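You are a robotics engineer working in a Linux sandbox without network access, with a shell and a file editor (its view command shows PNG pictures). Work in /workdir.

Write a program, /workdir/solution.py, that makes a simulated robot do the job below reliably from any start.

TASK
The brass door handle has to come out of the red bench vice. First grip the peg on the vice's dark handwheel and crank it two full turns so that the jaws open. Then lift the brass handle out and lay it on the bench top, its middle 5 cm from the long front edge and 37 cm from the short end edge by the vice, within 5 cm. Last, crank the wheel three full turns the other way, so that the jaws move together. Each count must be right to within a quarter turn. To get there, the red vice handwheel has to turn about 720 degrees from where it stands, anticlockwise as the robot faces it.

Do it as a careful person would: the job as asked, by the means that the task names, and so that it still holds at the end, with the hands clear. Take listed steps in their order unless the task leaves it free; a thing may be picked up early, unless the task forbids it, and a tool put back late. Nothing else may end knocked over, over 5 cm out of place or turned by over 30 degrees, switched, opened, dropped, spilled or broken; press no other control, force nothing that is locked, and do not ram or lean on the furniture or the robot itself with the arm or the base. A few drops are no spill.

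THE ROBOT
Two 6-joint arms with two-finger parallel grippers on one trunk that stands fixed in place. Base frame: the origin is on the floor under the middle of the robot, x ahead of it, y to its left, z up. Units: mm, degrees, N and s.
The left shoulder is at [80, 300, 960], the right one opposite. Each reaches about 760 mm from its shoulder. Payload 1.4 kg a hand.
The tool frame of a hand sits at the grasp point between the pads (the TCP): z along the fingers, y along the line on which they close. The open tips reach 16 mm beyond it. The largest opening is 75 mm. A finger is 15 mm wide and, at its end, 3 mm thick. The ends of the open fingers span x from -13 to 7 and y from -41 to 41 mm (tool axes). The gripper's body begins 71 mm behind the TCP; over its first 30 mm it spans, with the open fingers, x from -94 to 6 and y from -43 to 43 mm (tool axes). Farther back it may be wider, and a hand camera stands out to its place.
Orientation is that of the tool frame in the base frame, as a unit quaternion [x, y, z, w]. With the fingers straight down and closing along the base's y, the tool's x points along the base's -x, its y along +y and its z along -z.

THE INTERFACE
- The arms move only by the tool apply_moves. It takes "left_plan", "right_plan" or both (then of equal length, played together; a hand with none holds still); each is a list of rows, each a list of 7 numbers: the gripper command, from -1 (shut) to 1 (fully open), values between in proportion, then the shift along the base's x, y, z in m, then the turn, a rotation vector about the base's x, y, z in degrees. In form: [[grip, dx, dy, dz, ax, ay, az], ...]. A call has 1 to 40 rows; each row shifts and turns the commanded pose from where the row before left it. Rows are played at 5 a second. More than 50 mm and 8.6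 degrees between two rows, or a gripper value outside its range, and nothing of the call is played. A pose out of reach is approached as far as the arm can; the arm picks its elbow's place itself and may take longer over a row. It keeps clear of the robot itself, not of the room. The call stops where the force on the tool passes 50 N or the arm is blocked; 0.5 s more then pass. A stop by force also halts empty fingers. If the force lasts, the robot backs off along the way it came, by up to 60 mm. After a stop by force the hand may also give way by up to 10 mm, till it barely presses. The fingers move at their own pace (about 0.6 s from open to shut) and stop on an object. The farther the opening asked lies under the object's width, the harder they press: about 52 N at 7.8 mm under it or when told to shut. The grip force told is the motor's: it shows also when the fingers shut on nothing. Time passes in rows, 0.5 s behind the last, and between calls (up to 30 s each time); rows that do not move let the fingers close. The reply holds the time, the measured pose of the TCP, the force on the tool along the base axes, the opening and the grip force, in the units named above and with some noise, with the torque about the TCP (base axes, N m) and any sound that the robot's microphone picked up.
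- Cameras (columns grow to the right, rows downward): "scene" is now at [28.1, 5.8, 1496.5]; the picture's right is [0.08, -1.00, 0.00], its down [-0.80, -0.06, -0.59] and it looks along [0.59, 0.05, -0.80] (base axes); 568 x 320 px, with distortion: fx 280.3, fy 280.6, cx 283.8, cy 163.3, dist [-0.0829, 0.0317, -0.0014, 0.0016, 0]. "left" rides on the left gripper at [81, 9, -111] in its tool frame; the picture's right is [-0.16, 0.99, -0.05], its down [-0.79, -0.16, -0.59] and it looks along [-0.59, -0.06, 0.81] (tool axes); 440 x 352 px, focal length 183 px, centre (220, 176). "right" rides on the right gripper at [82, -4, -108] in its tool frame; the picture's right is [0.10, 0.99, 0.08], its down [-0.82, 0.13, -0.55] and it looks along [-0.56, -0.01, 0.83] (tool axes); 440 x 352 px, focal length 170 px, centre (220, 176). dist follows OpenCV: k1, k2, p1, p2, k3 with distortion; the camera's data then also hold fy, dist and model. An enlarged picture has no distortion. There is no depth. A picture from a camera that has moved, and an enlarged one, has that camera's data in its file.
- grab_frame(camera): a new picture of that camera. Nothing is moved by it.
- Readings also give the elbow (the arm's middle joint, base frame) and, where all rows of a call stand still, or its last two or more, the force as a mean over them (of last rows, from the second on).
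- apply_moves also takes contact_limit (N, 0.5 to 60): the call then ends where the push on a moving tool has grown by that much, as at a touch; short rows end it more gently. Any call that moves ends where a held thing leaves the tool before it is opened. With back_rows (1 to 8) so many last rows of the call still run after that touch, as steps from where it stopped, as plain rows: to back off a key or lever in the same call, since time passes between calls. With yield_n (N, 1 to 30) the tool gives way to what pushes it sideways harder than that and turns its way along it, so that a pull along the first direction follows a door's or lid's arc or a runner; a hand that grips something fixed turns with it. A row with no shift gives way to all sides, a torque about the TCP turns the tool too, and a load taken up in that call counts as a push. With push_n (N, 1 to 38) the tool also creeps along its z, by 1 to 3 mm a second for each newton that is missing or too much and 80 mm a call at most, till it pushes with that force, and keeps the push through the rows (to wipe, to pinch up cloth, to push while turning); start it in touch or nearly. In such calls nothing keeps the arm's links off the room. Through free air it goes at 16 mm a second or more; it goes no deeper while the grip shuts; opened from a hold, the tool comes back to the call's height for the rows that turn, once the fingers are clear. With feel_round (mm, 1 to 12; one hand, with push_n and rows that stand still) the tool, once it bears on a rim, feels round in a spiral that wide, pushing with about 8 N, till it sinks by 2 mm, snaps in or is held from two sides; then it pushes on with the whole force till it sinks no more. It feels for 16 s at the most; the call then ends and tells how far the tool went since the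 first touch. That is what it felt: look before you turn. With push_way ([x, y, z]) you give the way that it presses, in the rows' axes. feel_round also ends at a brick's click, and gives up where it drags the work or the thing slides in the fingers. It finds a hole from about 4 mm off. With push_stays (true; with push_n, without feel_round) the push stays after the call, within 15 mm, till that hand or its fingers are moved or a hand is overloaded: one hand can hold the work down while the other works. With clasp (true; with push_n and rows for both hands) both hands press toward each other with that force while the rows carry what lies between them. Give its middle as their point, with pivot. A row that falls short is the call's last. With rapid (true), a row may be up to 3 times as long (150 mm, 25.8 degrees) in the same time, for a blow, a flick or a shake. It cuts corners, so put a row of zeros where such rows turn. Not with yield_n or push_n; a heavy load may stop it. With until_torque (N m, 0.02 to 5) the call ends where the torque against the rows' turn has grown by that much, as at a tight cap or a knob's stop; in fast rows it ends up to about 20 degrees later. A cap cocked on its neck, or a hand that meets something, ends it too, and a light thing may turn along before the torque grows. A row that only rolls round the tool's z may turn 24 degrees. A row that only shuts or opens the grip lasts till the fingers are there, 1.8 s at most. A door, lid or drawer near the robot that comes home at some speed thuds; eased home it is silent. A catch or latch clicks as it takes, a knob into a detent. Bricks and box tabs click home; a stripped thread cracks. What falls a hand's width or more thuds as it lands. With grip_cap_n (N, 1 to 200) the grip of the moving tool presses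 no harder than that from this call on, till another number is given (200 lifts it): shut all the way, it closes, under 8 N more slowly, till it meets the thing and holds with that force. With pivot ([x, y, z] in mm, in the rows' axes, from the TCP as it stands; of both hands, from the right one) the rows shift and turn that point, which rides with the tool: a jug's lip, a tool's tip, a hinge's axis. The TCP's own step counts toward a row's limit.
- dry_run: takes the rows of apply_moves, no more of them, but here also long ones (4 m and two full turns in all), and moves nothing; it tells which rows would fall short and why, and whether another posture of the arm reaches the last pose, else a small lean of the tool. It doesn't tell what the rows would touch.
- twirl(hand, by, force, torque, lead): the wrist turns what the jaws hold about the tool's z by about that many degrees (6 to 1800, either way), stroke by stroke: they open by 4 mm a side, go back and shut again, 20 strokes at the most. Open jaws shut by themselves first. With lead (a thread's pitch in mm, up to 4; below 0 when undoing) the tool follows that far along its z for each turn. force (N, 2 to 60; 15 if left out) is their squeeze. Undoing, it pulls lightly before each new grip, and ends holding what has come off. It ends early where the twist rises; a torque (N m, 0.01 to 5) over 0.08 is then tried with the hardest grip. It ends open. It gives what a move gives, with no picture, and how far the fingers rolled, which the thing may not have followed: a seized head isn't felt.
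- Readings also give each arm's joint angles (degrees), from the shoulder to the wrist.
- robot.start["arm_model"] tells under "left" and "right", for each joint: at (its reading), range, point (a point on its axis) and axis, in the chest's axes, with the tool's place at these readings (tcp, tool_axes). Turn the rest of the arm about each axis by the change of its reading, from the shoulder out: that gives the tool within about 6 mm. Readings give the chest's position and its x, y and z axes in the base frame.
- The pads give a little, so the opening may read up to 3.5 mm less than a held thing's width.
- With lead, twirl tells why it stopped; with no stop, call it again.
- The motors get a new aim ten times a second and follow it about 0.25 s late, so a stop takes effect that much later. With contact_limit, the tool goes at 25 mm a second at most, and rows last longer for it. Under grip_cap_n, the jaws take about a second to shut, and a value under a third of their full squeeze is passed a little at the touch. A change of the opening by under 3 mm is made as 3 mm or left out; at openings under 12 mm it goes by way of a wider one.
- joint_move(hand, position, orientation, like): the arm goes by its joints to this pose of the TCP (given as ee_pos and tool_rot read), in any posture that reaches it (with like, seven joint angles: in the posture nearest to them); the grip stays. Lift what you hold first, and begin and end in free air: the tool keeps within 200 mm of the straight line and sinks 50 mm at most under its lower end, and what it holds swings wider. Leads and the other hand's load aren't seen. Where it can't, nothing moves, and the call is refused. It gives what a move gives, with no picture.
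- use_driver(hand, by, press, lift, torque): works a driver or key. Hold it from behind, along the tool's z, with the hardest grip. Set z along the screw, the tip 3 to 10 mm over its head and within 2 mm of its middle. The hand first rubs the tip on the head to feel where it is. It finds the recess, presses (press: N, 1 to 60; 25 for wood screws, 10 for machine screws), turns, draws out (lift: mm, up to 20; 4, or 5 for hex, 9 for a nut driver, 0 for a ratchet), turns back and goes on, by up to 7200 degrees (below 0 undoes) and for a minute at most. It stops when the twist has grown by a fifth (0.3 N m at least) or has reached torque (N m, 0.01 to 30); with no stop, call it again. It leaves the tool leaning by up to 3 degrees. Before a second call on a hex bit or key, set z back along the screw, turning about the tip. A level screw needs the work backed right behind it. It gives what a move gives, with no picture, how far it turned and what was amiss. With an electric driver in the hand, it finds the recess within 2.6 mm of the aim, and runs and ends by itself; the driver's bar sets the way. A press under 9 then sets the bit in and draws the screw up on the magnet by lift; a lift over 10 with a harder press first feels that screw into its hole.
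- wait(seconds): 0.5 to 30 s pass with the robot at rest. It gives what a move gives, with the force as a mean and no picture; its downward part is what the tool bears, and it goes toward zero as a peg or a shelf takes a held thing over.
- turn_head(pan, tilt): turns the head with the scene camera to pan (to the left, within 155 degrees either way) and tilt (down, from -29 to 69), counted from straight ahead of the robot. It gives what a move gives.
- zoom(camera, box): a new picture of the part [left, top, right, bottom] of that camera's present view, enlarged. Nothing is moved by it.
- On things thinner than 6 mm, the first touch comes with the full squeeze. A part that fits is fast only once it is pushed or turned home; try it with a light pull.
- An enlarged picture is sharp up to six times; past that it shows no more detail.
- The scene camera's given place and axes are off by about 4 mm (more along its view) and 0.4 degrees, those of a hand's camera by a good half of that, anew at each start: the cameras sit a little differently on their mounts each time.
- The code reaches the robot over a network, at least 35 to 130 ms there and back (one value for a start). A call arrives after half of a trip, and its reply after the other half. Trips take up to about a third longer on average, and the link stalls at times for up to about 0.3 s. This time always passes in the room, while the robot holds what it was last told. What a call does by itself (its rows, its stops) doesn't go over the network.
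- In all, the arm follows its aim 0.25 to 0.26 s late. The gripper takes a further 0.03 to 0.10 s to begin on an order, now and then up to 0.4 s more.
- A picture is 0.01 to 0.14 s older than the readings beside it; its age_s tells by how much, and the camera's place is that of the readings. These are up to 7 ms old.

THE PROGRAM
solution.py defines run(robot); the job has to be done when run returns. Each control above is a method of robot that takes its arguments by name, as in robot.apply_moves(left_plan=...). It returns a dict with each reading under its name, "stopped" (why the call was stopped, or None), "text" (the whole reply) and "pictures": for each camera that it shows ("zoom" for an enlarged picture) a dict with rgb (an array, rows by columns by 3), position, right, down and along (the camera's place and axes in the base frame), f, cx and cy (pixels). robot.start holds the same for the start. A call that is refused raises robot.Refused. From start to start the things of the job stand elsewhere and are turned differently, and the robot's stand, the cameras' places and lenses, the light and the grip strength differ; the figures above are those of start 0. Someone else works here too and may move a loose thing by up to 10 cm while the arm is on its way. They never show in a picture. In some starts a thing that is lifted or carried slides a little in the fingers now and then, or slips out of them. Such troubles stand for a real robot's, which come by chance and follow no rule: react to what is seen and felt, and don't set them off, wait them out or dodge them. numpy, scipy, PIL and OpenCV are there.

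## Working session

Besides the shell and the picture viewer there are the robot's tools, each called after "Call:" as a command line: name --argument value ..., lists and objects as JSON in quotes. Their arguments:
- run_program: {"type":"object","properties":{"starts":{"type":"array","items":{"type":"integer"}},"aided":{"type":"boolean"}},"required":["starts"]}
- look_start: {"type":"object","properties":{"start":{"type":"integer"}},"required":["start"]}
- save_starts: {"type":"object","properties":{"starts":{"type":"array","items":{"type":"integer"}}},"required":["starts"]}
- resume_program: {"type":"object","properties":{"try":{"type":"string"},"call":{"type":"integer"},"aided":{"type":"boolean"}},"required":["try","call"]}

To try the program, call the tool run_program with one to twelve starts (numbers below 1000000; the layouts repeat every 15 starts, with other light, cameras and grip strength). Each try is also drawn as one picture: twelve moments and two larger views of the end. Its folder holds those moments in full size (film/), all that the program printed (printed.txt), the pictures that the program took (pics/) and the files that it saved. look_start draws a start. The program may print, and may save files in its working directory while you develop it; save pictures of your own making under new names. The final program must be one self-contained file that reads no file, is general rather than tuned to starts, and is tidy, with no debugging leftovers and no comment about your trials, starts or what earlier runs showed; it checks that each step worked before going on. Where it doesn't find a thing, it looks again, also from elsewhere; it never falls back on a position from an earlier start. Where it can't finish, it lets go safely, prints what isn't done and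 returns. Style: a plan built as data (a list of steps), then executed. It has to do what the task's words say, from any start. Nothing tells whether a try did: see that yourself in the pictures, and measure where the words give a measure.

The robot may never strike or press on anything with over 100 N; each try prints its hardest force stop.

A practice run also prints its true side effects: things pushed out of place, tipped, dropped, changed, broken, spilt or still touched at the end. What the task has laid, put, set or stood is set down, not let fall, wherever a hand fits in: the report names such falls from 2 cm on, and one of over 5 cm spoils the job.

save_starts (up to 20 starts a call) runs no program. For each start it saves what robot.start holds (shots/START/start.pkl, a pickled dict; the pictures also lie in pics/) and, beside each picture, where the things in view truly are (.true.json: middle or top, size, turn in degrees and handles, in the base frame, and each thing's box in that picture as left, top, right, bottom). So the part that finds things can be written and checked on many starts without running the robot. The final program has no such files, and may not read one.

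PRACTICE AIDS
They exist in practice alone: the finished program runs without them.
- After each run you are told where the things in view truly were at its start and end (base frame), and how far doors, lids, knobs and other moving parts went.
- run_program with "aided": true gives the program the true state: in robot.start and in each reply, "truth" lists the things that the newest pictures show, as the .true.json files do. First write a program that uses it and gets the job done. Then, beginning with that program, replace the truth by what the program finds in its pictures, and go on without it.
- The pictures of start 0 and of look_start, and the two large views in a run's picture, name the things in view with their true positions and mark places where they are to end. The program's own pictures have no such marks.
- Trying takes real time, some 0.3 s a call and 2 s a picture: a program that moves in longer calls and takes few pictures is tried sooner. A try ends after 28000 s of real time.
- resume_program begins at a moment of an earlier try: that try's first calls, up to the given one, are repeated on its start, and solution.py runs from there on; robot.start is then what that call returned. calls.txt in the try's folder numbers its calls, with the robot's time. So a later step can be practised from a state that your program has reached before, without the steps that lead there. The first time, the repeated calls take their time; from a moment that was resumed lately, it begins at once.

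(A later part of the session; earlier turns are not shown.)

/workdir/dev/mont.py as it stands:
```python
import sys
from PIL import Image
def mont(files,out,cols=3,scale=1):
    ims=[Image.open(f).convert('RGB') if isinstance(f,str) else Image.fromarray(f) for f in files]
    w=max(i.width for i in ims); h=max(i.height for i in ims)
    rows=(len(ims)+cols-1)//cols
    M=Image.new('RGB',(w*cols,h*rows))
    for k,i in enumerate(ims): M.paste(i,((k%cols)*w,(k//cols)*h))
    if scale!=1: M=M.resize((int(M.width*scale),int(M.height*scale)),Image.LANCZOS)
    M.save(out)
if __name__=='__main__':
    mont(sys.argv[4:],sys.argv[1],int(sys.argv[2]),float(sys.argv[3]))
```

Call:
run_program --starts '[0,1,14]' --aided true

```text
start 0: the program ran to its end; ended at 150 s after 104 calls; force stops 0; side effects: none; picture: runs/010_start0/film.png
truly, at the start (base frame, mm): red vice handwheel middle [553.0, 79.0, 945.0], turned to 1740.0 degrees (shut 0.0, open 3600.0); brass door handle middle [660.0, 91.0, 952.0], turned 94.0 degrees; main bench top [1091.0, -810.0, 882.0], turned -86.0 degrees; red vice jaw middle [650.0, 91.0, 960.0], slid to 29.0 (shut 0.0, open 60.0)
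truly, at the end (base frame, mm): red vice handwheel middle [541.0, 78.0, 945.0], turned to 2456.7 degrees (shut 0.0, open 3600.0); brass door handle middle [665.0, -112.0, 899.0], turned 95.0 degrees; main bench top [1091.0, -810.0, 882.0], turned -86.0 degrees
truly, parts that move: red vice handwheel turns from 0 (shut) to 3600 (open) degrees: 1740 at the start, 1739.9 to 2456.7 on the way, 2456.7 at the end; red vice jaw slides from 0 (shut) to 60 (open) mm: 29 at the start, 29 to 40.9 on the way, 40.9 at the end; spanners drawer slides from 0 (shut) to 340 (open) mm: 0 at the start, 0 to 0 on the way, 0 at the end; skate wheel bearing slides from 0 (shut) to 7 (open) mm: 0 at the start, 0 to 0 on the way, 0 at the end; second skate wheel bearing slides from 0 (shut) to 7 (open) mm: 0 at the start, 0 to 0 on the way, 0 at the end; screwdrivers drawer slides from 0 (shut) to 340 (open) mm: 0 at the start, 0 to 0 on the way, 0 at the end

start 1: the program ran to its end; ended at 146 s after 99 calls; force stops 0; side effects: none; picture: runs/010_start1/film.png
truly, at the start (base frame, mm): red vice handwheel middle [619.0, -22.0, 942.0], turned to 1740.0 degrees (shut 0.0, open 3600.0); brass door handle middle [696.0, -99.0, 949.0], turned 42.0 degrees; screwdrivers drawer middle [254.0, -612.0, 744.0], slid to 0.0 (shut 0.0, open 340.0); spanners drawer middle [634.0, -266.0, 744.0], slid to 0.0 (shut 0.0, open 340.0); skate wheel middle [569.0, -583.0, 891.0], turned 120.0 degrees; second skate wheel bearing middle [569.0, -583.0, 906.0], slid to 0.0 (shut 0.0, open 7.0); skate wheel middle [663.0, -508.0, 891.0], turned 36.0 degrees; skate wheel bearing middle [663.0, -508.0, 906.0], slid to 0.0 (shut 0.0, open 7.0); red vice jaw middle [689.0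, -91.0, 956.0], slid to 29.0 (shut 0.0, open 60.0)
truly, at the end (base frame, mm): red vice handwheel middle [611.0, -13.0, 942.0], turned to 2460.0 degrees (shut 0.0, open 3600.0); brass door handle middle [560.0, -233.0, 896.0], turned 51.0 degrees; main bench top [254.0, -995.0, 879.0], turned -138.0 degrees; second skate wheel bearing middle [569.0, -583.0, 906.0], slid to 0.0 (shut 0.0, open 7.0); skate wheel middle [569.0, -583.0, 891.0], turned 120.0 degrees; screwdrivers drawer middle [254.0, -612.0, 744.0], slid to 0.0 (shut 0.0, open 340.0); large bicycle sprocket middle [456.0, -771.0, 886.0], turned 42.0 degrees; skate wheel bearing middle [663.0, -508.0, 906.0], slid to 0.0 (shut 0.0, open 7.0); skate wheel middle [663.0, -508.0, 891.0], turned 36.0 degrees; small bicycle sprocket middle [376.0, -817.0, 886.0], turned 42.0 degrees; rechargeable cell middle [224.0, -880.0, 890.0], turned -138.0 degrees
truly, parts that move: red vice handwheel turns from 0 (shut) to 3600 (open) degrees: 1740 at the start, 1739.7 to 2460 on the way, 2460 at the end; screwdrivers drawer slides from 0 (shut) to 340 (open) mm: 0 at the start, 0 to 0 on the way, 0 at the end; spanners drawer slides from 0 (shut) to 340 (open) mm: 0 at the start, 0 to 0 on the way, 0 at the end; second skate wheel bearing slides from 0 (shut) to 7 (open) mm: 0 at the start, 0 to 0 on the way, 0 at the end; skate wheel bearing slides from 0 (shut) to 7 (open) mm: 0 at the start, 0 to 0 on the way, 0 at the end; red vice jaw slides from 0 (shut) to 60 (open) mm: 29 at the start, 29 to 41 on the way, 41 at the end

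start 14: the program ran to its end; ended at 145 s after 93 calls; force stops 0; side effects: none; picture: runs/010_start14/film.png
truly, at the start (base frame, mm): red vice handwheel middle [377.0, 510.0, 934.0], turned to 1736.9 degrees (shut 0.0, open 3600.0); brass door handle middle [485.0, 513.0, 941.0], turned 89.0 degrees; red vice jaw middle [474.0, 513.0, 948.0], slid to 28.9 (shut 0.0, open 60.0); screwdrivers drawer middle [550.0, -162.0, 736.0], slid to 0.0 (shut 0.0, open 340.0)
truly, at the end (base frame, mm): red vice handwheel middle [365.0, 511.0, 934.0], turned to 2459.5 degrees (shut 0.0, open 3600.0); brass door handle middle [487.0, 463.0, 926.0], turned 87.0 degrees; main bench top [828.0, -426.0, 871.0], turned -91.0 degrees; red vice jaw middle [462.0, 513.0, 948.0], slid to 41.0 (shut 0.0, open 60.0); tapes drawer middle [538.0, -677.0, 736.0], slid to 0.0 (shut 0.0, open 340.0); rechargeable cell middle [721.0, -438.0, 882.0], turned -91.0 degrees; spanners drawer middle [563.0, 353.0, 736.0], slid to 0.0 (shut 0.0, open 340.0); cell tester slide middle [719.0, -613.0, 910.0], slid to -0.0 (shut 0.0, open 9.0); oak batten middle [715.0, 380.0, 906.0], turned -60.0 degrees; screwdriver bit middle [671.0, -762.0, 1081.0], turned to -0.0 degrees (shut 0.0, open 360.0); rechargeable cell middle [723.0, -368.0, 882.0], turned -91.0 degrees
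truly, parts that move: red vice handwheel turns from 0 (shut) to 3600 (open) degrees: 1736.9 at the start, 1736.9 to 2459.5 on the way, 2459.5 at the end; red vice jaw slides from 0 (shut) to 60 (open) mm: 28.9 at the start, 28.9 to 41 on the way, 41 at the end; screwdrivers drawer slides from 0 (shut) to 340 (open) mm: 0 at the start, 0 to 0 on the way, 0 at the end; spanners drawer slides from 0 (shut) to 340 (open) mm: 0 at the start, 0 to 0 on the way, 0 at the end; tapes drawer slides from 0 (shut) to 340 (open) mm: 0 at the start, 0 to 0 on the way, 0 at the end; cell tester slide slides from 0 (shut) to 9 (open) mm: -0 at the start, -0 to -0 on the way, -0 at the end; skate wheel bearing slides from 0 (shut) to 7 (open) mm: 0 at the start, 0 to 0 on the way, 0 at the end; second skate wheel bearing slides from 0 (shut) to 7 (open) mm: 0 at the start, 0 to 0 on the way, 0 at the end
```

```bash
cd /workdir; for s in 0 14; do echo == $s; sed -n '/Done: crank/,$p' runs/010_start$s/log.txt | cut -c1-190; done; for s in 0 14; do python3 dev/mont.py /tmp/m$s.png 4 0.8 $(ls runs/010_start$s/pics/*zoom.png | tail -17 | head -16); done
```

```text
== 0
Done: crank the jaws open by two turns
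<see_handle> cpu 0.3 o[680.7  91.8 947.4] yaw -85.9 s 0.999 gap 43.3 peg 747 fe -83 -169 h[ -0.1 -33.   10.1  -1.2  -0.4  -0.3] hb[647.9  89.6 957.5] 
   err [ 0.8 -0.5 -0.7  0.2 -0.1  0. ] agree [0.95, 0.78, 0.81, 0.68, 0.95]
[('right', 80, 53, 10, 1, np.float64(13.728207179856525), np.float64(14.061630563423357)), ('right', 80, 53, 15, 1, np.float64(15.385204423334969), np.float64(10.739381027290865)), ('right',
  #37 r t91 n24 p[ 591.2   -7.5 1005.1] lag[ 3.9  4.  -1.5  0.5 -0.6  0. ] F[ 0.  -0.8  0.2] M[-11.   8.   1.] gap 75.0 q[ 27.  32.  80.  17.  99. 104.] 
<calibrate> cpu 0.6 o[680.7  91.8 947.4] yaw -85.9 s 0.999 gap 43.3 peg 747 fe -83 -169 h[ -0.4 -33.3  10.   -1.2  -0.2  -0.4] hb[647.5  89.9 957.4] 
   err [ 0.6 -5.4 -3.2 -0.8  0.3  2. ] agree [0.8, 0.85, 0.34, 0.96, 0.31]
  #40 r t94 n3 p[609.4  -1.8 989.3] lag[ 4.3  4.  -1.3  0.4 -0.4 -0.2] F[-8.5 -5.5 -2.2] M[-5.  6.  7.] gap 64.0 q[ 28.  37.  76.  16. 100. 106.] 
  #41 r t95 n1 p[614.    2.4 988.8] lag[ 3.2  2.9 -1.8  0.2 -0.4  0. ] F[-6.4 -3.9 -1.1] M[-1.  6.  6.] gap 64.0 q[ 28.  38.  74.  16. 101. 107.] 
  #42 r t97 n5 p[648.9  15.8 965.6] lag[ 2.5 -0.6 -6.1 -0.2  0.4  0.4] F[-7.5 -4.  -1. ] M[ 3.  2. -7.] gap 64.0 q[ 28.  48.  63.  16. 101. 107.] 
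  #43 r t98 n1 p[649.4  13.5 964.7] lag[ 1.2 -1.2 -9.2 -0.3  0.9  0.3] F[-4.5 -2.1 -0.1] M[ 2. -6. -9.] gap 64.0 q[ 27.  48.  63.  17. 100. 106.] 
  #44 r t98 n1 p[648.4  12.8 962.7] lag[  1.1  -1.7 -10.6  -0.4   0.9   0.3] F[0.9 1.8 1.8] M[ 1. -1. -4.] gap 64.0 q[ 27.  48.  63.  17. 100. 106.] 
  #45 r t99 n1 p[648.1  12.9 961.9] lag[  1.   -2.3 -11.5  -0.5   0.9   0.2] F[1.  0.2 1.7] M[ 0.  4. -5.] gap 64.0 q[ 27.  48.  63.  17. 100. 106.] 
miss 1.5893144464412252
  #49 r t102 n5 p[648.   12.6 961.3] lag[  1.1  -2.  -10.9  -0.6   0.9   0.1] F[-0.1 -0.3  1.1] M[ 7. -4.  3.] gap 42.0 q[ 27.  48.  63.  17. 100. 106.] 
<grip_handle> cpu 1.9 o[680.7  91.8 947.4] yaw -85.9 s 0.999 gap 43.3 peg 747 fe -83 -169 h[ -0.4 -33.3  10.   -1.2  -0.2  -0.4] hb[647.5  89.9 957.4] 
Done: grip the handle
  #53 r t104 n2 p[652.9  13.5 961.2] lag[ 5.9 -2.3 -5.2 -0.2 -0.4 -0.3] F[-7.8 -3.2 -2.2] M[ 7. -7. -1.] gap 42.0 q[ 27.  50.  60.  18.  99. 105.] 
  #54 r t105 n1 p[653.9  13.6 961.9] lag[ 8.6 -3.  -1.9  0.2 -1.  -0.9] F[-8.6 -3.4 -0.4] M[ 1. 14.  7.] gap 42.0 q[ 27.  50.  60.  18.  99. 105.] 
  #55 r t106 n1 p[655.3  13.4 962.1] lag[10.2 -3.5  1.3  0.4 -1.5 -1.3] F[-10.4  -4.7  -1.9] M[8. 8. 9.] gap 42.0 q[ 27.  50.  60.  18.  99. 105.] 
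  #56 r t106 n1 p[657.4  13.5 962.2] lag[ 9.9 -4.2  4.4  0.6 -1.7 -1.6] F[-4.7 -1.7 -0.7] M[-8. 12.  5.] gap 42.0 q[ 27.  50.  60.  17.  99. 105.] 
  #57 r t107 n1 p[658.9  11.6 962.8] lag[ 8.6 -2.9  6.9  0.9 -1.8 -1.2] F[-0.9  0.9 -0.1] M[-2.  9. 12.] gap 42.0 q[ 27.  50.  60.  17. 100. 105.] 
  #58 r t108 n1 p[659.   11.8 962.8] lag[ 7.5 -2.2  9.6  0.9 -1.8 -1.1] F[3.1 1.8 0.7] M[-6.  8.  9.] gap 42.0 q[ 27.  50.  60.  17. 100. 105.] 
  #62 r t112 n11 p[ 657.5    6.1 1032.7] lag[ 9.   3.5 25.6  2.7 -3.7 -0.3] F[-10.4  -5.4  -6.1] M[-7. -4. -2.] gap 42.0 q[ 27.  53.  36.  40. 101. 105.] 
  #63 r t113 n2 p[ 659.5    8.9 1043. ] lag[ 7.   6.  30.7  3.7 -4.3  0.2] F[4.3 2.6 0.1] M[-18.   7.  -4.] gap 42.0 q[ 27.  54.  32.  41. 100. 105.] 
  #64 r t114 n1 p[ 659.3   12.1 1046.2] lag[ 5.7  5.8 34.7  4.2 -4.5  0.3] F[-3.3 -2.5 -4.8] M[-14.  -3.   0.] gap 42.0 q[ 27.  54.  32.  41. 100. 105.] 
  #65 r t114 n1 p[ 659.4   13.2 1040. ] lag[ 4.2  5.2 45.6  4.6 -5.3  0.1] F[14.3  6.8  1.3] M[-18.   6.   1.] gap 42.0 q[ 27.  54.  34.  39.  99. 105.] 
  #66 r t115 n1 p[ 657.8   12.8 1048.6] lag[ 4.4  5.2 46.6  4.7 -5.6 -0.1] F[-3.5 -1.9 -5. ] M[-18.   1.  -1.] gap 42.0 q[ 27.  54.  33.  40.  99. 105.] 
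  #67 r t116 n1 p[ 658.9   13.2 1053. ] lag[ 3.1  4.8 44.9  4.6 -5.4  0.1] F[ 8.4  4.3 -1. ] M[-21.   5.   3.] gap 42.0 q[ 27.  54.  33.  40. 100. 105.] 
<lift_handle> cpu 0.1 o[680.7  91.8 947.4] yaw -85.9 s 0.999 gap 43.3 peg 747 fe -83 -169 h[ -0.4 -24.1 102.    0.    0.    0. ] hb[ 656.6   90.5 1049.3] 
Done: lift the handle out
  #71 r t121 n17 p[ 663.9 -187.9 1060.3] lag[ 3.2  4.1 37.6  2.3 -5.5  0.8] F[ 9.   1.3 -0.3] M[-20.  11. -10.] gap 42.0 q[ 4. 34. 65. 26. 81. 95.] 
  #72 r t122 n1 p[ 662.3 -188.9 1056.3] lag[ 3.8  4.2 35.   2.  -5.2  0.5] F[ 5.5  0.7 -0.6] M[-19.  11.  -8.] gap 42.0 q[ 4. 34. 66. 26. 81. 93.] 
  #73 r t122 n1 p[ 661.9 -188.2 1055.3] lag[ 4.4  3.3 32.6  2.  -5.   0. ] F[9.1 0.1 0.3] M[-15.  10.   6.] gap 42.0 q[ 5. 34. 66. 26. 81. 92.] 
  #74 r t123 n1 p[ 661.9 -189.2 1051.7] lag[ 5.   3.6 33.6  2.  -5.  -0. ] F[ 1.4 -0.3 -0.9] M[-11.  11.  -1.] gap 42.0 q[ 4. 34. 66. 25. 81. 92.] 
  #80 r t128 n10 p[ 656.6 -189.4  951.1] lag[10.3  3.8 19.3  1.8 -4.   0. ] F[ 0.2 -0.8  0.9] M[-20.  13.   0.] gap 42.0 q[ 5. 36. 87.  2. 81. 92.] 
  #81 r t129 n2 p[ 658.7 -189.5  932.4] lag[13.1  4.2 26.8  1.8 -4.5 -0.1] F[-7.6 -0.7 -3.2] M[-15.   3.   4.] gap 42.0 q[ 5. 38. 87.  1. 82. 92.] 
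  #82 r t130 n1 p[ 664.5 -189.3  940.7] lag[10.4  4.3 22.2  1.9 -3.8  0.1] F[-4.5 -0.9 -3.2] M[-13.  -7.   1.] gap 42.0 q[ 5. 39. 86.  1. 82. 92.] 
  #83 r t131 n1 p[ 663.6 -189.5  938.8] lag[ 9.8  4.7 21.3  1.9 -3.7  0.1] F[-10.2  -0.1  -2.6] M[-16.  -7.   6.] gap 42.0 q[ 5. 39. 86.  2. 82. 92.] 
  #87 r t133 n3 p[ 663.2 -189.3  912.1] lag[10.2  4.5 18.   1.9 -3.9  0.2] F[ 0.6  0.2 -0.3] M[-20.  11.   3.] gap 42.0 q[ 5. 41. 88. -2. 82. 92.] 
  #88 r t134 n1 p[ 664.6 -190.6  911.2] lag[ 8.4  6.  14.9  1.9 -3.4  0.4] F[-5.1 -0.4  0.9] M[-20.  18. -11.] gap 42.0 q[ 4. 41. 88. -4. 82. 92.] 
  #89 r t135 n1 p[ 664.2 -187.9  911.2] lag[ 7.2  4.5 11.7  1.9 -2.8  0.3] F[ 1.9 -0.2  1.3] M[-23.  19.   0.] gap 42.0 q[ 5. 41. 88. -4. 82. 92.] 
  #90 r t136 n1 p[ 664.4 -189.1  911. ] lag[ 5.7  4.8  8.7  1.8 -2.   0.3] F[-3.1  0.4  0.6] M[-23.   7.  -4.] gap 42.0 q[ 5. 41. 88. -4. 82. 92.] 
  #91 r t136 n1 p[ 664.4 -189.5  911.2] lag[ 4.3  5.2  5.4  1.7 -1.4  0.3] F[ 1.5 -0.1  1. ] M[-24.  12.  -6.] gap 42.0 q[ 4. 41. 88. -4. 82. 92.] 
  #92 r t137 n1 p[ 664.1 -187.9  910.9] lag[ 3.2  4.   2.4  1.7 -0.6  0.2] F[-4.2 -0.4 -1. ] M[-15.  -3.  -1.] gap 42.0 q[ 5. 41. 88. -4. 82. 92.] 
  #98 r t141 n2 p[ 664.1 -189.3  910.5] lag[-1.5  0.2 -3.4  0.2  0.9 -0.2] F[1.5 0.4 0.5] M[-22.  16.  -9.] gap 42.0 q[ 4. 41. 88. -4. 82. 92.] 
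  #99 r t142 n3 p[ 666.9 -189.6  915.5] lag[-4.3  0.5 -8.4  0.1  1.8 -0.1] F[1.7 0.2 0.6] M[-5. -8. -2.] gap 53.9 q[ 4. 41. 88. -5. 82. 92.] 
  #100 r t144 n8 p[ 618.  -202.5  938.5] lag[-1.7 -0.3  4.2  0.1 -0.2  0.1] F[ 6.8  1.5 -1.8] M[-1. -7. -7.] gap 54.1 q[  3.  30. 100.  -4.  81.  91.] 
  #103 r t150 n18 p[ 331.6 -489.4 1044.6] lag[-1.4  0.2  4.4 -0.5 -0.2  0.1] F[ 1.9 -0.3 -1.4] M[ 1. -6. -3.] gap 75.0 q[-34.  -4.  95.  60.  90.   3.] 
<see_handle> cpu 0.3 o[680.7  91.8 947.4] yaw -85.9 s 0.999 gap 43.3 peg 747 fe -83 -169 h[204.2 -30.4 -43.   -1.4  -0.4   0.2] hb[ 664.9 -113.9  904.4] 
   err [ 1.1 -0.8 -0.8  0.2 -0.1 -0. ] agree [0.61, 0.88, 0.93, 0.73, 1.0]
<lay_handle> cpu 0.6 o[680.7  91.8 947.4] yaw -85.9 s 0.999 gap 43.3 peg 747 fe -83 -169 h[204.2 -30.4 -43.   -1.4  -0.4   0.2] hb[ 664.9 -113.9  904.4] 
Done: lay the handle on the bench
== 14
Done: crank the jaws open by two turns
<see_handle> cpu 0.3 o[504.3 511.7 933.3] yaw -91.7 s 1.002 gap 42.3 peg 749 fe -84 -168 h[  0.5 -32.6   9.9   1.5  -0.   -0.3] hb[471.6 512.1 943.2] 
   err [0.3 0.7 0.1 0.2 0.  0. ] agree [0.74, 0.67, 0.67, 0.75, 0.85]
[('left', 80, 53, 15, 1, np.float64(15.178043807675664), np.float64(10.805179462777756)), ('left', 80, 53, 10, 1, np.float64(13.059296993490747), np.float64(8.84414477462421)), ('left', 80, 
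  #46 l t100 n14 p[407.9 418.  988.2] lag[ 0.4 -0.1 -3.1  0.2  0.1 -0.4] F[-2.5  0.5  0.8] M[-5.  8.  0.] gap 75.0 q[ -11.  -20.  147.   -5.   97. -102.] 
<calibrate> cpu 0.6 o[504.3 511.7 933.3] yaw -91.7 s 1.002 gap 42.3 peg 749 fe -84 -168 h[ -0.1 -28.6  10.    1.5  -0.4   1.9] hb[475.7 512.7 943.3] 
   err [ 13.2  -2.4 -25.7  -2.6   1.8   0.7] agree [0.66, 0.47, 0.6, 0.6, 0.07]
  #49 l t103 n2 p[434.2 423.9 971.3] lag[ 1.5 -1.1  0.6 -0.   0.3 -0.1] F[-5.9 -1.  -2.1] M[11. -7.  1.] gap 64.0 q[ -9. -17. 143.  -5.  98. -97.] 
  #50 l t105 n5 p[468.  432.8 943.4] lag[ 3.1  1.6  3.2  0.2 -0.5 -0.2] F[-4.5 -2.3 -0.3] M[-4.  4.  5.] gap 64.0 q[-10.  -5. 140. -13.  98. -97.] 
  #51 l t105 n1 p[470.6 434.4 946.5] lag[ 2.9  1.2  2.6  0.4 -0.2 -0.1] F[-3.  -1.9 -0.6] M[-1.  6.  6.] gap 64.0 q[-10.  -4. 140. -14.  97. -98.] 
miss 0.46732869831290147
  #55 l t108 n5 p[471.1 434.3 946.3] lag[ 2.4  1.3  2.8  0.1 -0.4 -0.1] F[-3.7 -1.   0.1] M[0. 5. 5.] gap 41.8 q[-10.  -4. 140. -14.  97. -98.] 
<grip_handle> cpu 2.0 o[504.3 511.7 933.3] yaw -91.7 s 1.002 gap 42.3 peg 749 fe -84 -168 h[ -0.1 -28.6  10.    1.5  -0.4   1.9] hb[475.7 512.7 943.3] 
Done: grip the handle
  #59 l t110 n1 p[472.4 434.5 946.8] lag[ 3.5  1.1  7.8  0.5 -1.  -0.6] F[ 2.4 -0.5 -2.8] M[  3. -12.  14.] gap 41.8 q[-11.  -4. 138. -10.  96. -99.] 
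  #60 l t111 n1 p[472.9 434.2 947.3] lag[ 3.8  1.4 11.6  0.7 -1.8 -0.7] F[ 0.  -1.2 -3.5] M[-1. -9.  5.] gap 41.8 q[ -11.   -4.  138.   -9.   96. -100.] 
  #61 l t112 n1 p[473.7 434.3 948.1] lag[ 3.5  1.4 14.6  1.2 -2.2 -0.2] F[ 2.7 -0.6 -2. ] M[-3.  0.  7.] gap 41.8 q[ -11.   -4.  138.   -9.   95. -100.] 
  #62 l t113 n1 p[472.7 433.7 948.7] lag[ 4.3  2.1 17.2  1.7 -2.9  0.3] F[ 4.1  1.1 -1.9] M[-11.   5.   2.] gap 41.8 q[ -11.   -5.  138.   -9.   95. -100.] 
  #63 l t114 n1 p[473.1 432.5 948.9] lag[ 4.4  3.8 19.7  2.1 -3.4  0.8] F[ 3.9  1.8 -4.8] M[-16.  -5. -11.] gap 41.8 q[ -11.   -5.  138.   -9.   95. -100.] 
  #64 l t114 n1 p[472.2 433.4 948.9] lag[ 5.6  4.4 22.3  2.6 -3.9  1. ] F[ 2.9  0.7 -1.2] M[-12.  -3.  -5.] gap 41.8 q[ -11.   -5.  138.   -9.   95. -100.] 
  #68 l t118 n11 p[464.5 423.5 966.2] lag[ 13.3  14.3  91.2   4.8 -13.9   3.8] F[  3.3   2.8 -26.7] M[  78. -116.  -25.] gap 41.7 q[ -11.   -7.  127.   14.   93. -101.] 
  #69 l t120 n5 p[ 484.   443.6 1110. ] lag[0. 0. 0. 0. 0. 0.] F[-0.9  1.3  1.6] M[ 5. -9. -5.] gap 0.0 q[ -11.  -13.  118.    7.   98. -100.] ('STOP', 'stopped in row 4 (left hand): the hel
<lift_handle> cpu 0.1 o[504.3 511.7 933.3] yaw -91.7 s 1.002 gap 42.3 peg 749 fe -84 -168 h[ -0.1 -23.7 102.    0.    0.    0. ] hb[ 480.6  512.5 1035.6] 
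Done: lift the handle out
  #73 l t125 n17 p[ 467.6  247.9 1115. ] lag[ 0.6 -2.2  0.2  0.1  0.   0.3] F[-2.9  4.6 -3. ] M[-3. -3. -9.] gap 0.0 q[ 29.  -8. 110.  18. 136. -81.] 
  #77 l t129 n10 p[ 469.5  245.9 1003.2] lag[-1.3 -0.2 -3.3  0.2  0.3  0. ] F[-0.5  0.7  1.9] M[ 5.  9. -6.] gap 0.0 q[ 30.  -2. 131.  -9. 136. -80.] 
  #83 l t132 n3 p[469.6 246.4 973.2] lag[-1.4 -0.7 -3.4  0.3  0.3 -0. ] F[-0.3  0.7  3.2] M[ 3. 12. -1.] gap 0.0 q[ 30.   2. 136. -17. 136. -80.] 
  #87 l t137 n14 p[459.2 234.5 899.4] lag[-2.5 -0.9 -6.4 -0.1  1.1 -0.3] F[-0.4  0.5  2.6] M[ 4. -3.  2.] gap 0.0 q[ 30.   8. 138. -13. 128. -73.] 
  #88 l t139 n3 p[457.9 234.6 895.8] lag[-1.2 -1.  -2.8 -0.2  0.6 -0.5] F[0.  0.9 1.5] M[ 3. -2. -4.] gap 53.5 q[ 30.   8. 138. -12. 128. -73.] 
  #89 l t141 n8 p[415.6 216.5 927.8] lag[-5.7  2.9  0.1  0.3 -0.   0.2] F[ 2.8 -0.3 -0.7] M[-4.  5. -9.] gap 53.5 q[ 37.  -2. 138.   3. 133. -66.] 
  #92 l t145 n14 p[ 330.   490.2 1048.6] lag[ 0.1 -0.8  0.6 -0.5 -0.4  0.3] F[-2.1 -2.6 -5.1] M[11. -6.  6.] gap 74.5 q[-36.  -7.  93.  61.  90.  -3.] 
<see_handle> cpu 0.3 o[504.3 511.7 933.3] yaw -91.7 s 1.002 gap 42.3 peg 749 fe -84 -168 h[203.6 -38.9 -43.    0.1   0.3  -1.5] hb[459.2 308.8 890.2] 
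   err [-0.5  0.3 -0.4  0.2  0.1 -0.1] agree [0.83, 0.84, 0.76, 0.2, 1.0]
<lay_handle> cpu 0.5 o[504.3 511.7 933.3] yaw -91.7 s 1.002 gap 42.3 peg 749 fe -84 -168 h[203.6 -38.9 -43.    0.1   0.3  -1.5] hb[459.2 308.8 890.2] 
Done: lay the handle on the bench
```

View /tmp/m0.png

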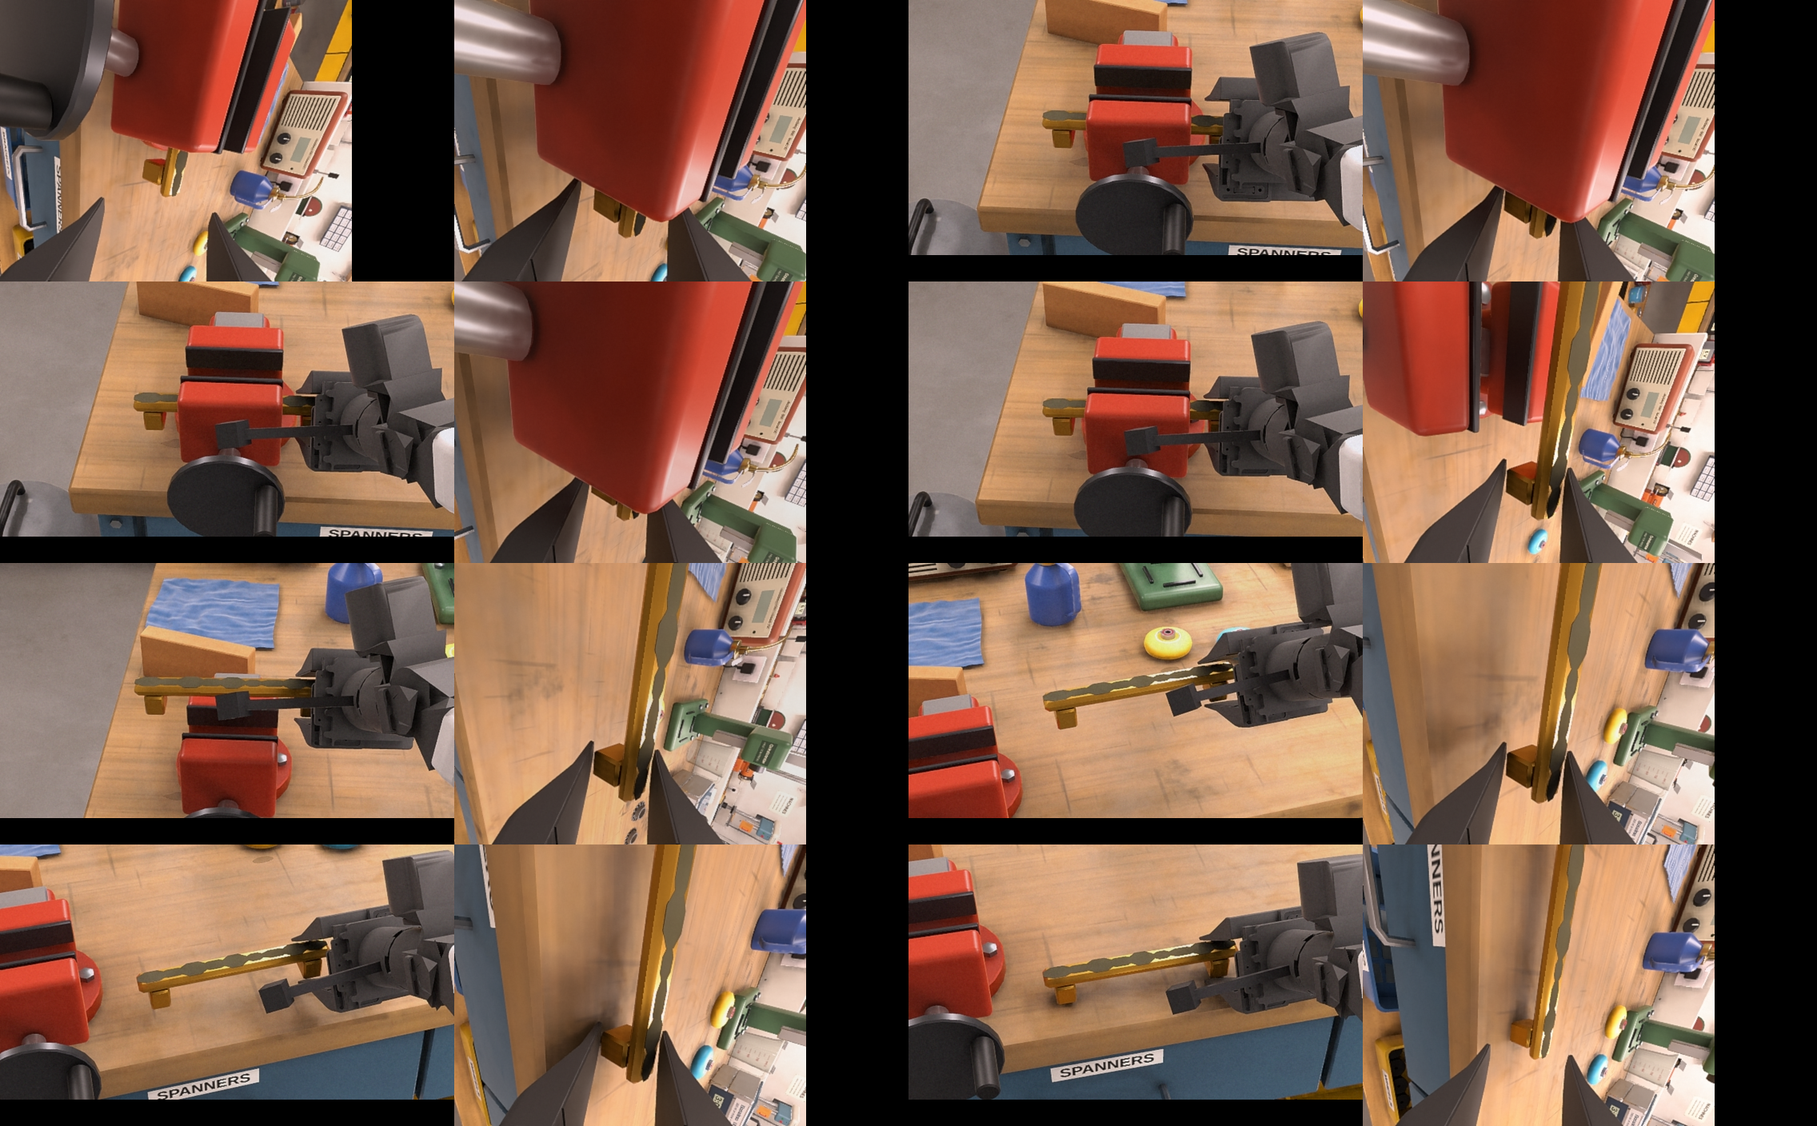

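View /tmp/m14.png

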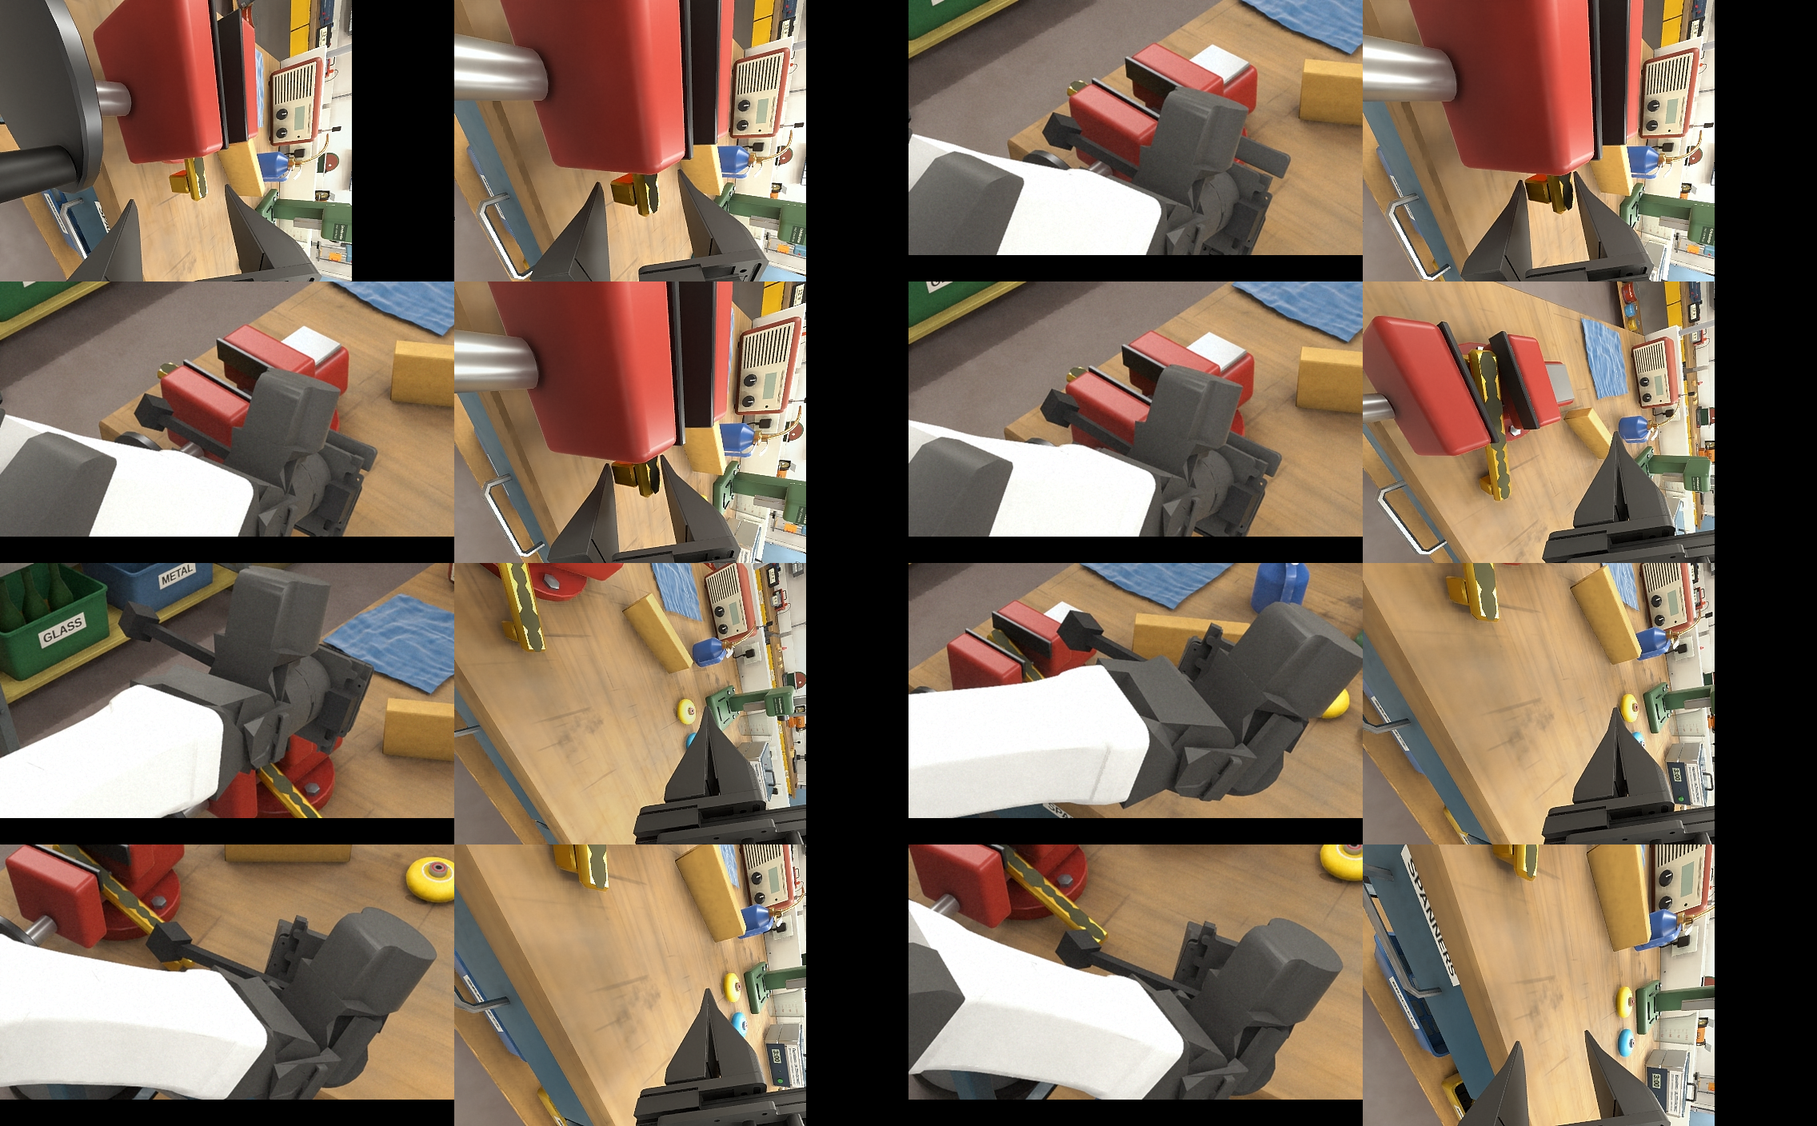

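```bash
cd /workdir; for s in 1; do echo == $s; sed -n '/Done: crank/,$p' runs/010_start$s/log.txt | cut -c1-170|head -50; done; python3 dev/mont.py /tmp/m1.png 4 0.7 $(ls runs/010_start1/pics/*zoom.png | tail -17 | head -12) runs/010_start0/fit11.png runs/010_start1/fit10.png runs/010_start14/fit13.png; ls runs/010_start*/fit*
```

```text
== 1
Done: crank the jaws open by two turns
<see_handle> cpu 0.3 o[ 716.3 -110.7  932.5] yaw -137.5 s 1.017 gap 42.4 peg 749 fe -84 -168 h[  0.1 -27.5  10.    0.4   0.4   0.3] hb[697.3 -90.1 942.7] 
   err [ 0.4 -0.9 -0.8  0.1 -0.1 -0. ] agree [0.79, 0.77, 0.83, 0.47, 0.88]
[('right', 80, 53, 45, -1, np.float64(18.672168718951525), np.float64(5.041516090705689)), ('right', 80, 0, 50, -1, np.float64(19.26617042238832), np.float64(3.1714097145
  #35 r t88 n18 p[ 565.9 -158.4  970.3] lag[ 3.5  6.1  1.4  0.3 -0.4  0.5] F[-4.7 -2.8  0.1] M[-5.  4. -8.] gap 75.0 q[ 25.  20. 111. -14. 110. -53.] 
<calibrate> cpu 0.5 o[ 716.3 -110.7  932.5] yaw -137.5 s 1.017 gap 42.4 peg 749 fe -84 -168 h[ -2.1 -29.2  10.1   0.2   0.1  -1.1] hb[697.8 -87.3 942.8] 
   err [-5.4 -2.5 -1.3  3.2 -0.1 -1.6] agree [0.86, 0.83, 0.0, 0.87, 0.0]
  #38 r t90 n3 p[ 590.4 -147.8  964.4] lag[ 0.9  2.5 -2.3 -0.7  0.2  0.1] F[-7.1 -4.8 -0.5] M[  9. -10.  -1.] gap 64.0 q[ 26.  27. 103. -13. 110. -55.] 
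  #39 r t91 n1 p[ 592.1 -146.1  963.5] lag[-0.1  2.8 -3.2 -0.9  0.4  0.3] F[-6.  -4.5 -0.2] M[ 5. -3.  2.] gap 64.0 q[ 26.  28. 102. -12. 111. -55.] 
  #40 r t93 n5 p[ 630.3 -140.2  948. ] lag[ 2.4 -1.2 -6.7 -0.6  0.6  0.1] F[-6.1 -2.   0. ] M[ 6. -7. -9.] gap 64.0 q[ 24.  36.  92. -12. 109. -56.] 
  #41 r t94 n1 p[ 630.8 -140.2  946.8] lag[ 3.3 -3.7 -9.4 -0.7  0.7 -0.3] F[-6.  -1.4  1.7] M[7. 3. 3.] gap 64.0 q[ 24.  36.  92. -12. 109. -56.] 
  #42 r t94 n1 p[ 631.9 -139.7  946.1] lag[  3.2  -6.7 -11.6  -1.1   0.8  -0.9] F[-14.7  -4.7   2. ] M[33. -2. 53.] gap 63.9 q[ 24.  37.  91. -11. 108. -56.] 
  #43 r t95 n1 p[ 632.1 -139.7  945.9] lag[  3.1  -9.6 -13.8  -1.3   0.7  -1.6] F[-13.2  -3.3   2.4] M[38.  4. 60.] gap 63.9 q[ 24.  37.  91. -11. 108. -56.] 
  #44 r t96 n1 p[ 632.2 -139.7  945.7] lag[  2.9 -12.5 -15.8  -1.5   0.7  -2.4] F[-12.5  -5.5   4.2] M[48. 13. 83.] gap 63.9 q[ 24.  37.  91. -11. 108. -56.] 
  #45 r t97 n1 p[ 632.3 -139.9  945.8] lag[  2.6 -15.2 -18.   -1.7   0.9  -3. ] F[-8.5 -0.6  6.7] M[ 51.  19. 103.] gap 63.9 q[ 24.  37.  91. -12. 108. -56.] 
miss 4.374777395049337
  #49 r t100 n5 p[ 635.7 -150.1  943.9] lag[ -0.8  -5.  -16.1  -0.8   1.5  -0.7] F[-3.8 -1.6  1.7] M[ 2.  9. 10.] gap 42.3 q[ 24.  38.  91. -12. 110. -57.] 
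<grip_handle> cpu 1.7 o[ 716.3 -110.7  932.5] yaw -137.5 s 1.017 gap 42.4 peg 749 fe -84 -168 h[ -2.1 -29.2  10.1   0.2   0.1  -1.1] hb[697.8 -87.3 942.8] 
Done: grip the handle
  #53 r t102 n2 p[ 640.  -158.7  943.9] lag[-0.2 -1.8 -9.9 -0.8  1.7  0.1] F[-6.6 -0.7  1.9] M[13.  1. -6.] gap 42.3 q[ 22.  38.  91. -12. 109. -57.] 
  #54 r t103 n1 p[ 640.2 -156.   944.3] lag[-2.9  3.5 -6.  -0.4  2.1  1.2] F[3.9 1.7 0.1] M[13. -7. -8.] gap 42.3 q[ 22.  38.  91. -12. 108. -57.] 
  #55 r t104 n1 p[ 638.3 -151.8  945.5] lag[-3.7  5.1 -3.2 -0.1  1.5  1.6] F[1.6 0.8 0.6] M[-1. -8. -9.] gap 42.3 q[ 23.  37.  90. -10. 107. -57.] 
  #56 r t105 n1 p[ 637.5 -150.2  946.2] lag[-4.   6.  -0.8  0.4  1.   1.2] F[ 8.7  2.6 -1.5] M[-4. -3. -5.] gap 42.3 q[ 23.  37.  90. -10. 107. -58.] 
  #57 r t106 n1 p[ 636.5 -149.3  946.1] lag[-3.5  6.2  1.8  0.9  0.5  1. ] F[6.1 1.5 0.3] M[-5.  2.  1.] gap 42.3 q[ 23.  37.  90. -10. 107. -58.] 
  #58 r t106 n1 p[ 635.9 -148.7  945.6] lag[-2.6  6.1  4.8  0.9 -0.2  0.7] F[ 1.7  0.3 -0.9] M[-9.  5. -6.] gap 42.3 q[ 23.  37.  91. -10. 106. -57.] 
  #62 r t110 n11 p[ 625.2 -150.9  995.5] lag[ 8.1  8.3 42.3  2.8 -5.8  0.2] F[-1.1 -0.8 -5.5] M[-9.  3. -3.] gap 42.1 q[ 23.  33.  80.  10. 106. -57.] 
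  #63 r t112 n3 p[ 635.8 -144.8 1027.8] lag[ 6.9  3.9 42.9  2.7 -6.9 -0.5] F[ 6.7  2.2 -2.1] M[-15.  26.  12.] gap 42.1 q[ 23.  33.  77.  10. 106. -57.] 
  #64 r t112 n1 p[ 639.6 -146.2 1038.7] lag[ 3.9  2.2 39.1  2.4 -6.4 -0.3] F[ 7.4  3.4 -1.9] M[-18.  24.  -2.] gap 42.1 q[ 23.  32.  77.   8. 107. -57.] 
  #65 r t113 n1 p[ 637.3 -147.3 1036.9] lag[ 4.1  1.3 39.3  2.5 -6.4 -0.3] F[ 6.4  3.4 -1.2] M[-13.  22.   4.] gap 42.1 q[ 23.  32.  78.   7. 107. -57.] 
<lift_handle> cpu 0.1 o[ 716.3 -110.7  932.5] yaw -137.5 s 1.017 gap 42.4 peg 749 fe -84 -168 h[ -2.1 -23.7 102.    0.    0.    0. ] hb[ 701.6  -91.5 1036.2] 
Done: lift the handle out
  #69 r t118 n17 p[ 480.  -272.5 1051.2] lag[ 5.  -1.2 25.   0.7 -4.8  0.2] F[ 6.4  2.6 -0.5] M[-7.  6. -9.] gap 42.1 q[ 12. -11. 126.  -2.  97. -61.] 
  #70 r t119 n2 p[ 477.1 -276.5 1039.8] lag[ 8.3 -0.4 24.8  0.9 -5.1 -0.1] F[ 2.8  2.  -0.8] M[-13.  19.  -6.] gap 42.1 q[ 11. -11. 128.  -1.  96. -62.] 
  #71 r t120 n1 p[ 477.8 -276.9 1037.7] lag[10.3  0.1 24.4  0.8 -5.4 -0.2] F[-1.7  0.2 -2. ] M[-15.  22.   2.] gap 42.1 q[ 11. -10. 128.  -2.  96. -62.] 
  #72 r t121 n1 p[ 479.6 -276.2 1034.4] lag[10.7 -0.2 26.9  0.8 -5.8 -0.3] F[-2.  -0.7 -0.4] M[-14.  30.   4.] gap 42.1 q[ 11. -10. 128.  -2.  96. -62.] 
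  #73 r t122 n1 p[ 479.9 -276.9 1035.1] lag[11.1  0.3 28.   0.9 -6.1 -0.2] F[-0.9 -1.2 -1.3] M[-14.  19.   3.] gap 42.1 q[ 11. -10. 128.  -2.  97. -62.] 
  #79 r t127 n10 p[ 479.6 -277.4  925.1] lag[11.4  0.8 21.1  0.8 -5.4 -0.1] F[-0.3  0.6  0.9] M[-11.  27.   1.] gap 42.1 q[ 11.   4. 144. -33.  97. -62.] 
  #80 r t128 n1 p[ 481.1 -276.7  921.2] lag[10.6  0.9 20.7  0.7 -5.   0.1] F[-0.6  0.5  0.3] M[-11.  23.   1.] gap 42.1 q[ 11.   5. 144. -35.  97. -62.] 
  #84 r t130 n3 p[ 487.2 -275.9  905.3] lag[ 4.5  0.1  6.1  0.4 -2.  -0. ] F[-1.   0.5  4. ] M[-7. 28.  0.] gap 42.1 q[ 11.  12. 147. -46.  97. -63.] 
  #85 r t131 n2 p[ 487.5 -275.6  904.8] lag[-1.2 -0.6 -6.2  0.5  0.8 -0.1] F[-2.4  0.   4.3] M[-9. 16.  1.] gap 42.1 q[ 11.  12. 147. -46.  97. -63.] 
  #86 r t132 n2 p[ 487.3 -275.2  904. ] lag[ -6.6  -1.7 -17.8   0.2   3.5  -0.1] F[-2.1  0.3  3.7] M[-7. 17. -5.] gap 42.1 q[ 11.  12. 147. -46.  96. -63.] 
  #87 r t133 n2 p[ 487.3 -275.3  903.5] lag[-12.   -2.6 -29.1   0.1   6.   -0.3] F[-5.5  0.6  7.6] M[ 1. 22.  3.] gap 42.1 q[ 11.  12. 146. -46.  96. -63.] 
  #88 r t134 n2 p[ 488.3 -275.5  903.1] lag[-18.4  -3.3 -40.1   0.1   8.5  -0.2] F[-8.2  0.3  9.1] M[-1. 22.  4.] gap 42.1 q[ 11.  12. 146. -46.  96. -63.] 
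  #89 r t135 n2 p[ 488.3 -275.4  902.7] lag[-24.7  -4.1 -50.7  -0.1  11.   -0.3] F[-6.8 -0.4  9.2] M[-4. 12.  1.] gap 42.1 q[ 11.  12. 146. -46.  96. -63.] 
  #93 r t138 n7 p[ 488.6 -275.2  904.6] lag[ -8.1  -1.2 -15.3  -0.    3.4  -0.2] F[2.6 0.1 2. ] M[-3. 15. -7.] gap 42.1 q[ 11.  12. 146. -46.  97. -63.] 
  #94 r t140 n3 p[ 490.  -276.9  908.9] lag[ -9.5   0.5 -19.6   0.2   4.3   0.3] F[-0.2  0.5  3. ] M[ 0. 15. 10.] gap 53.9 q[ 11.  12. 146. -47.  97. -63.] 
  #95 r t142 n8 p[ 428.5 -281.   916.5] lag[-2.2  0.9 -1.7  0.   0.5 -0.2] F[ 4.4  1.1 -2.6] M[  4. -11.   4.] gap 54.1 q[ 13.  -5. 156. -36.  98. -62.] 
  #98 r t146 n12 p[ 329.6 -489.6 1047.4] lag[ 0.7  0.3  1.7  0.7 -0.  -0.3] F[-3.4  2.5 -4.1] M[-9. -3.  6.] gap 75.0 q[-33.  -5.  97.  56.  93.  -1.] 
<see_handle> cpu 0.3 o[ 716.3 -110.7  932.5] yaw -137.5 s 1.017 gap 42.4 peg 749 fe -84 -168 h[196.7 -31.2 -43.    0.2   0.1  -1.2] hb[ 547.5 -222.4  888.8] 
   err [-0.6 -2.4 -0.6 -0.1  0.1 -0.2] agree [0.98, 0.74, 0.57, 0.45, 1.0]
runs/010_start0/fit02.png
runs/010_start0/fit10.png
runs/010_start0/fit11.png
runs/010_start0/fit14.png
runs/010_start1/fit02.png
runs/010_start1/fit09.png
runs/010_start1/fit10.png
runs/010_start1/fit13.png
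runs/010_start14/fit02.png
runs/010_start14/fit12.png
runs/010_start14/fit13.png
runs/010_start14/fit16.png
```

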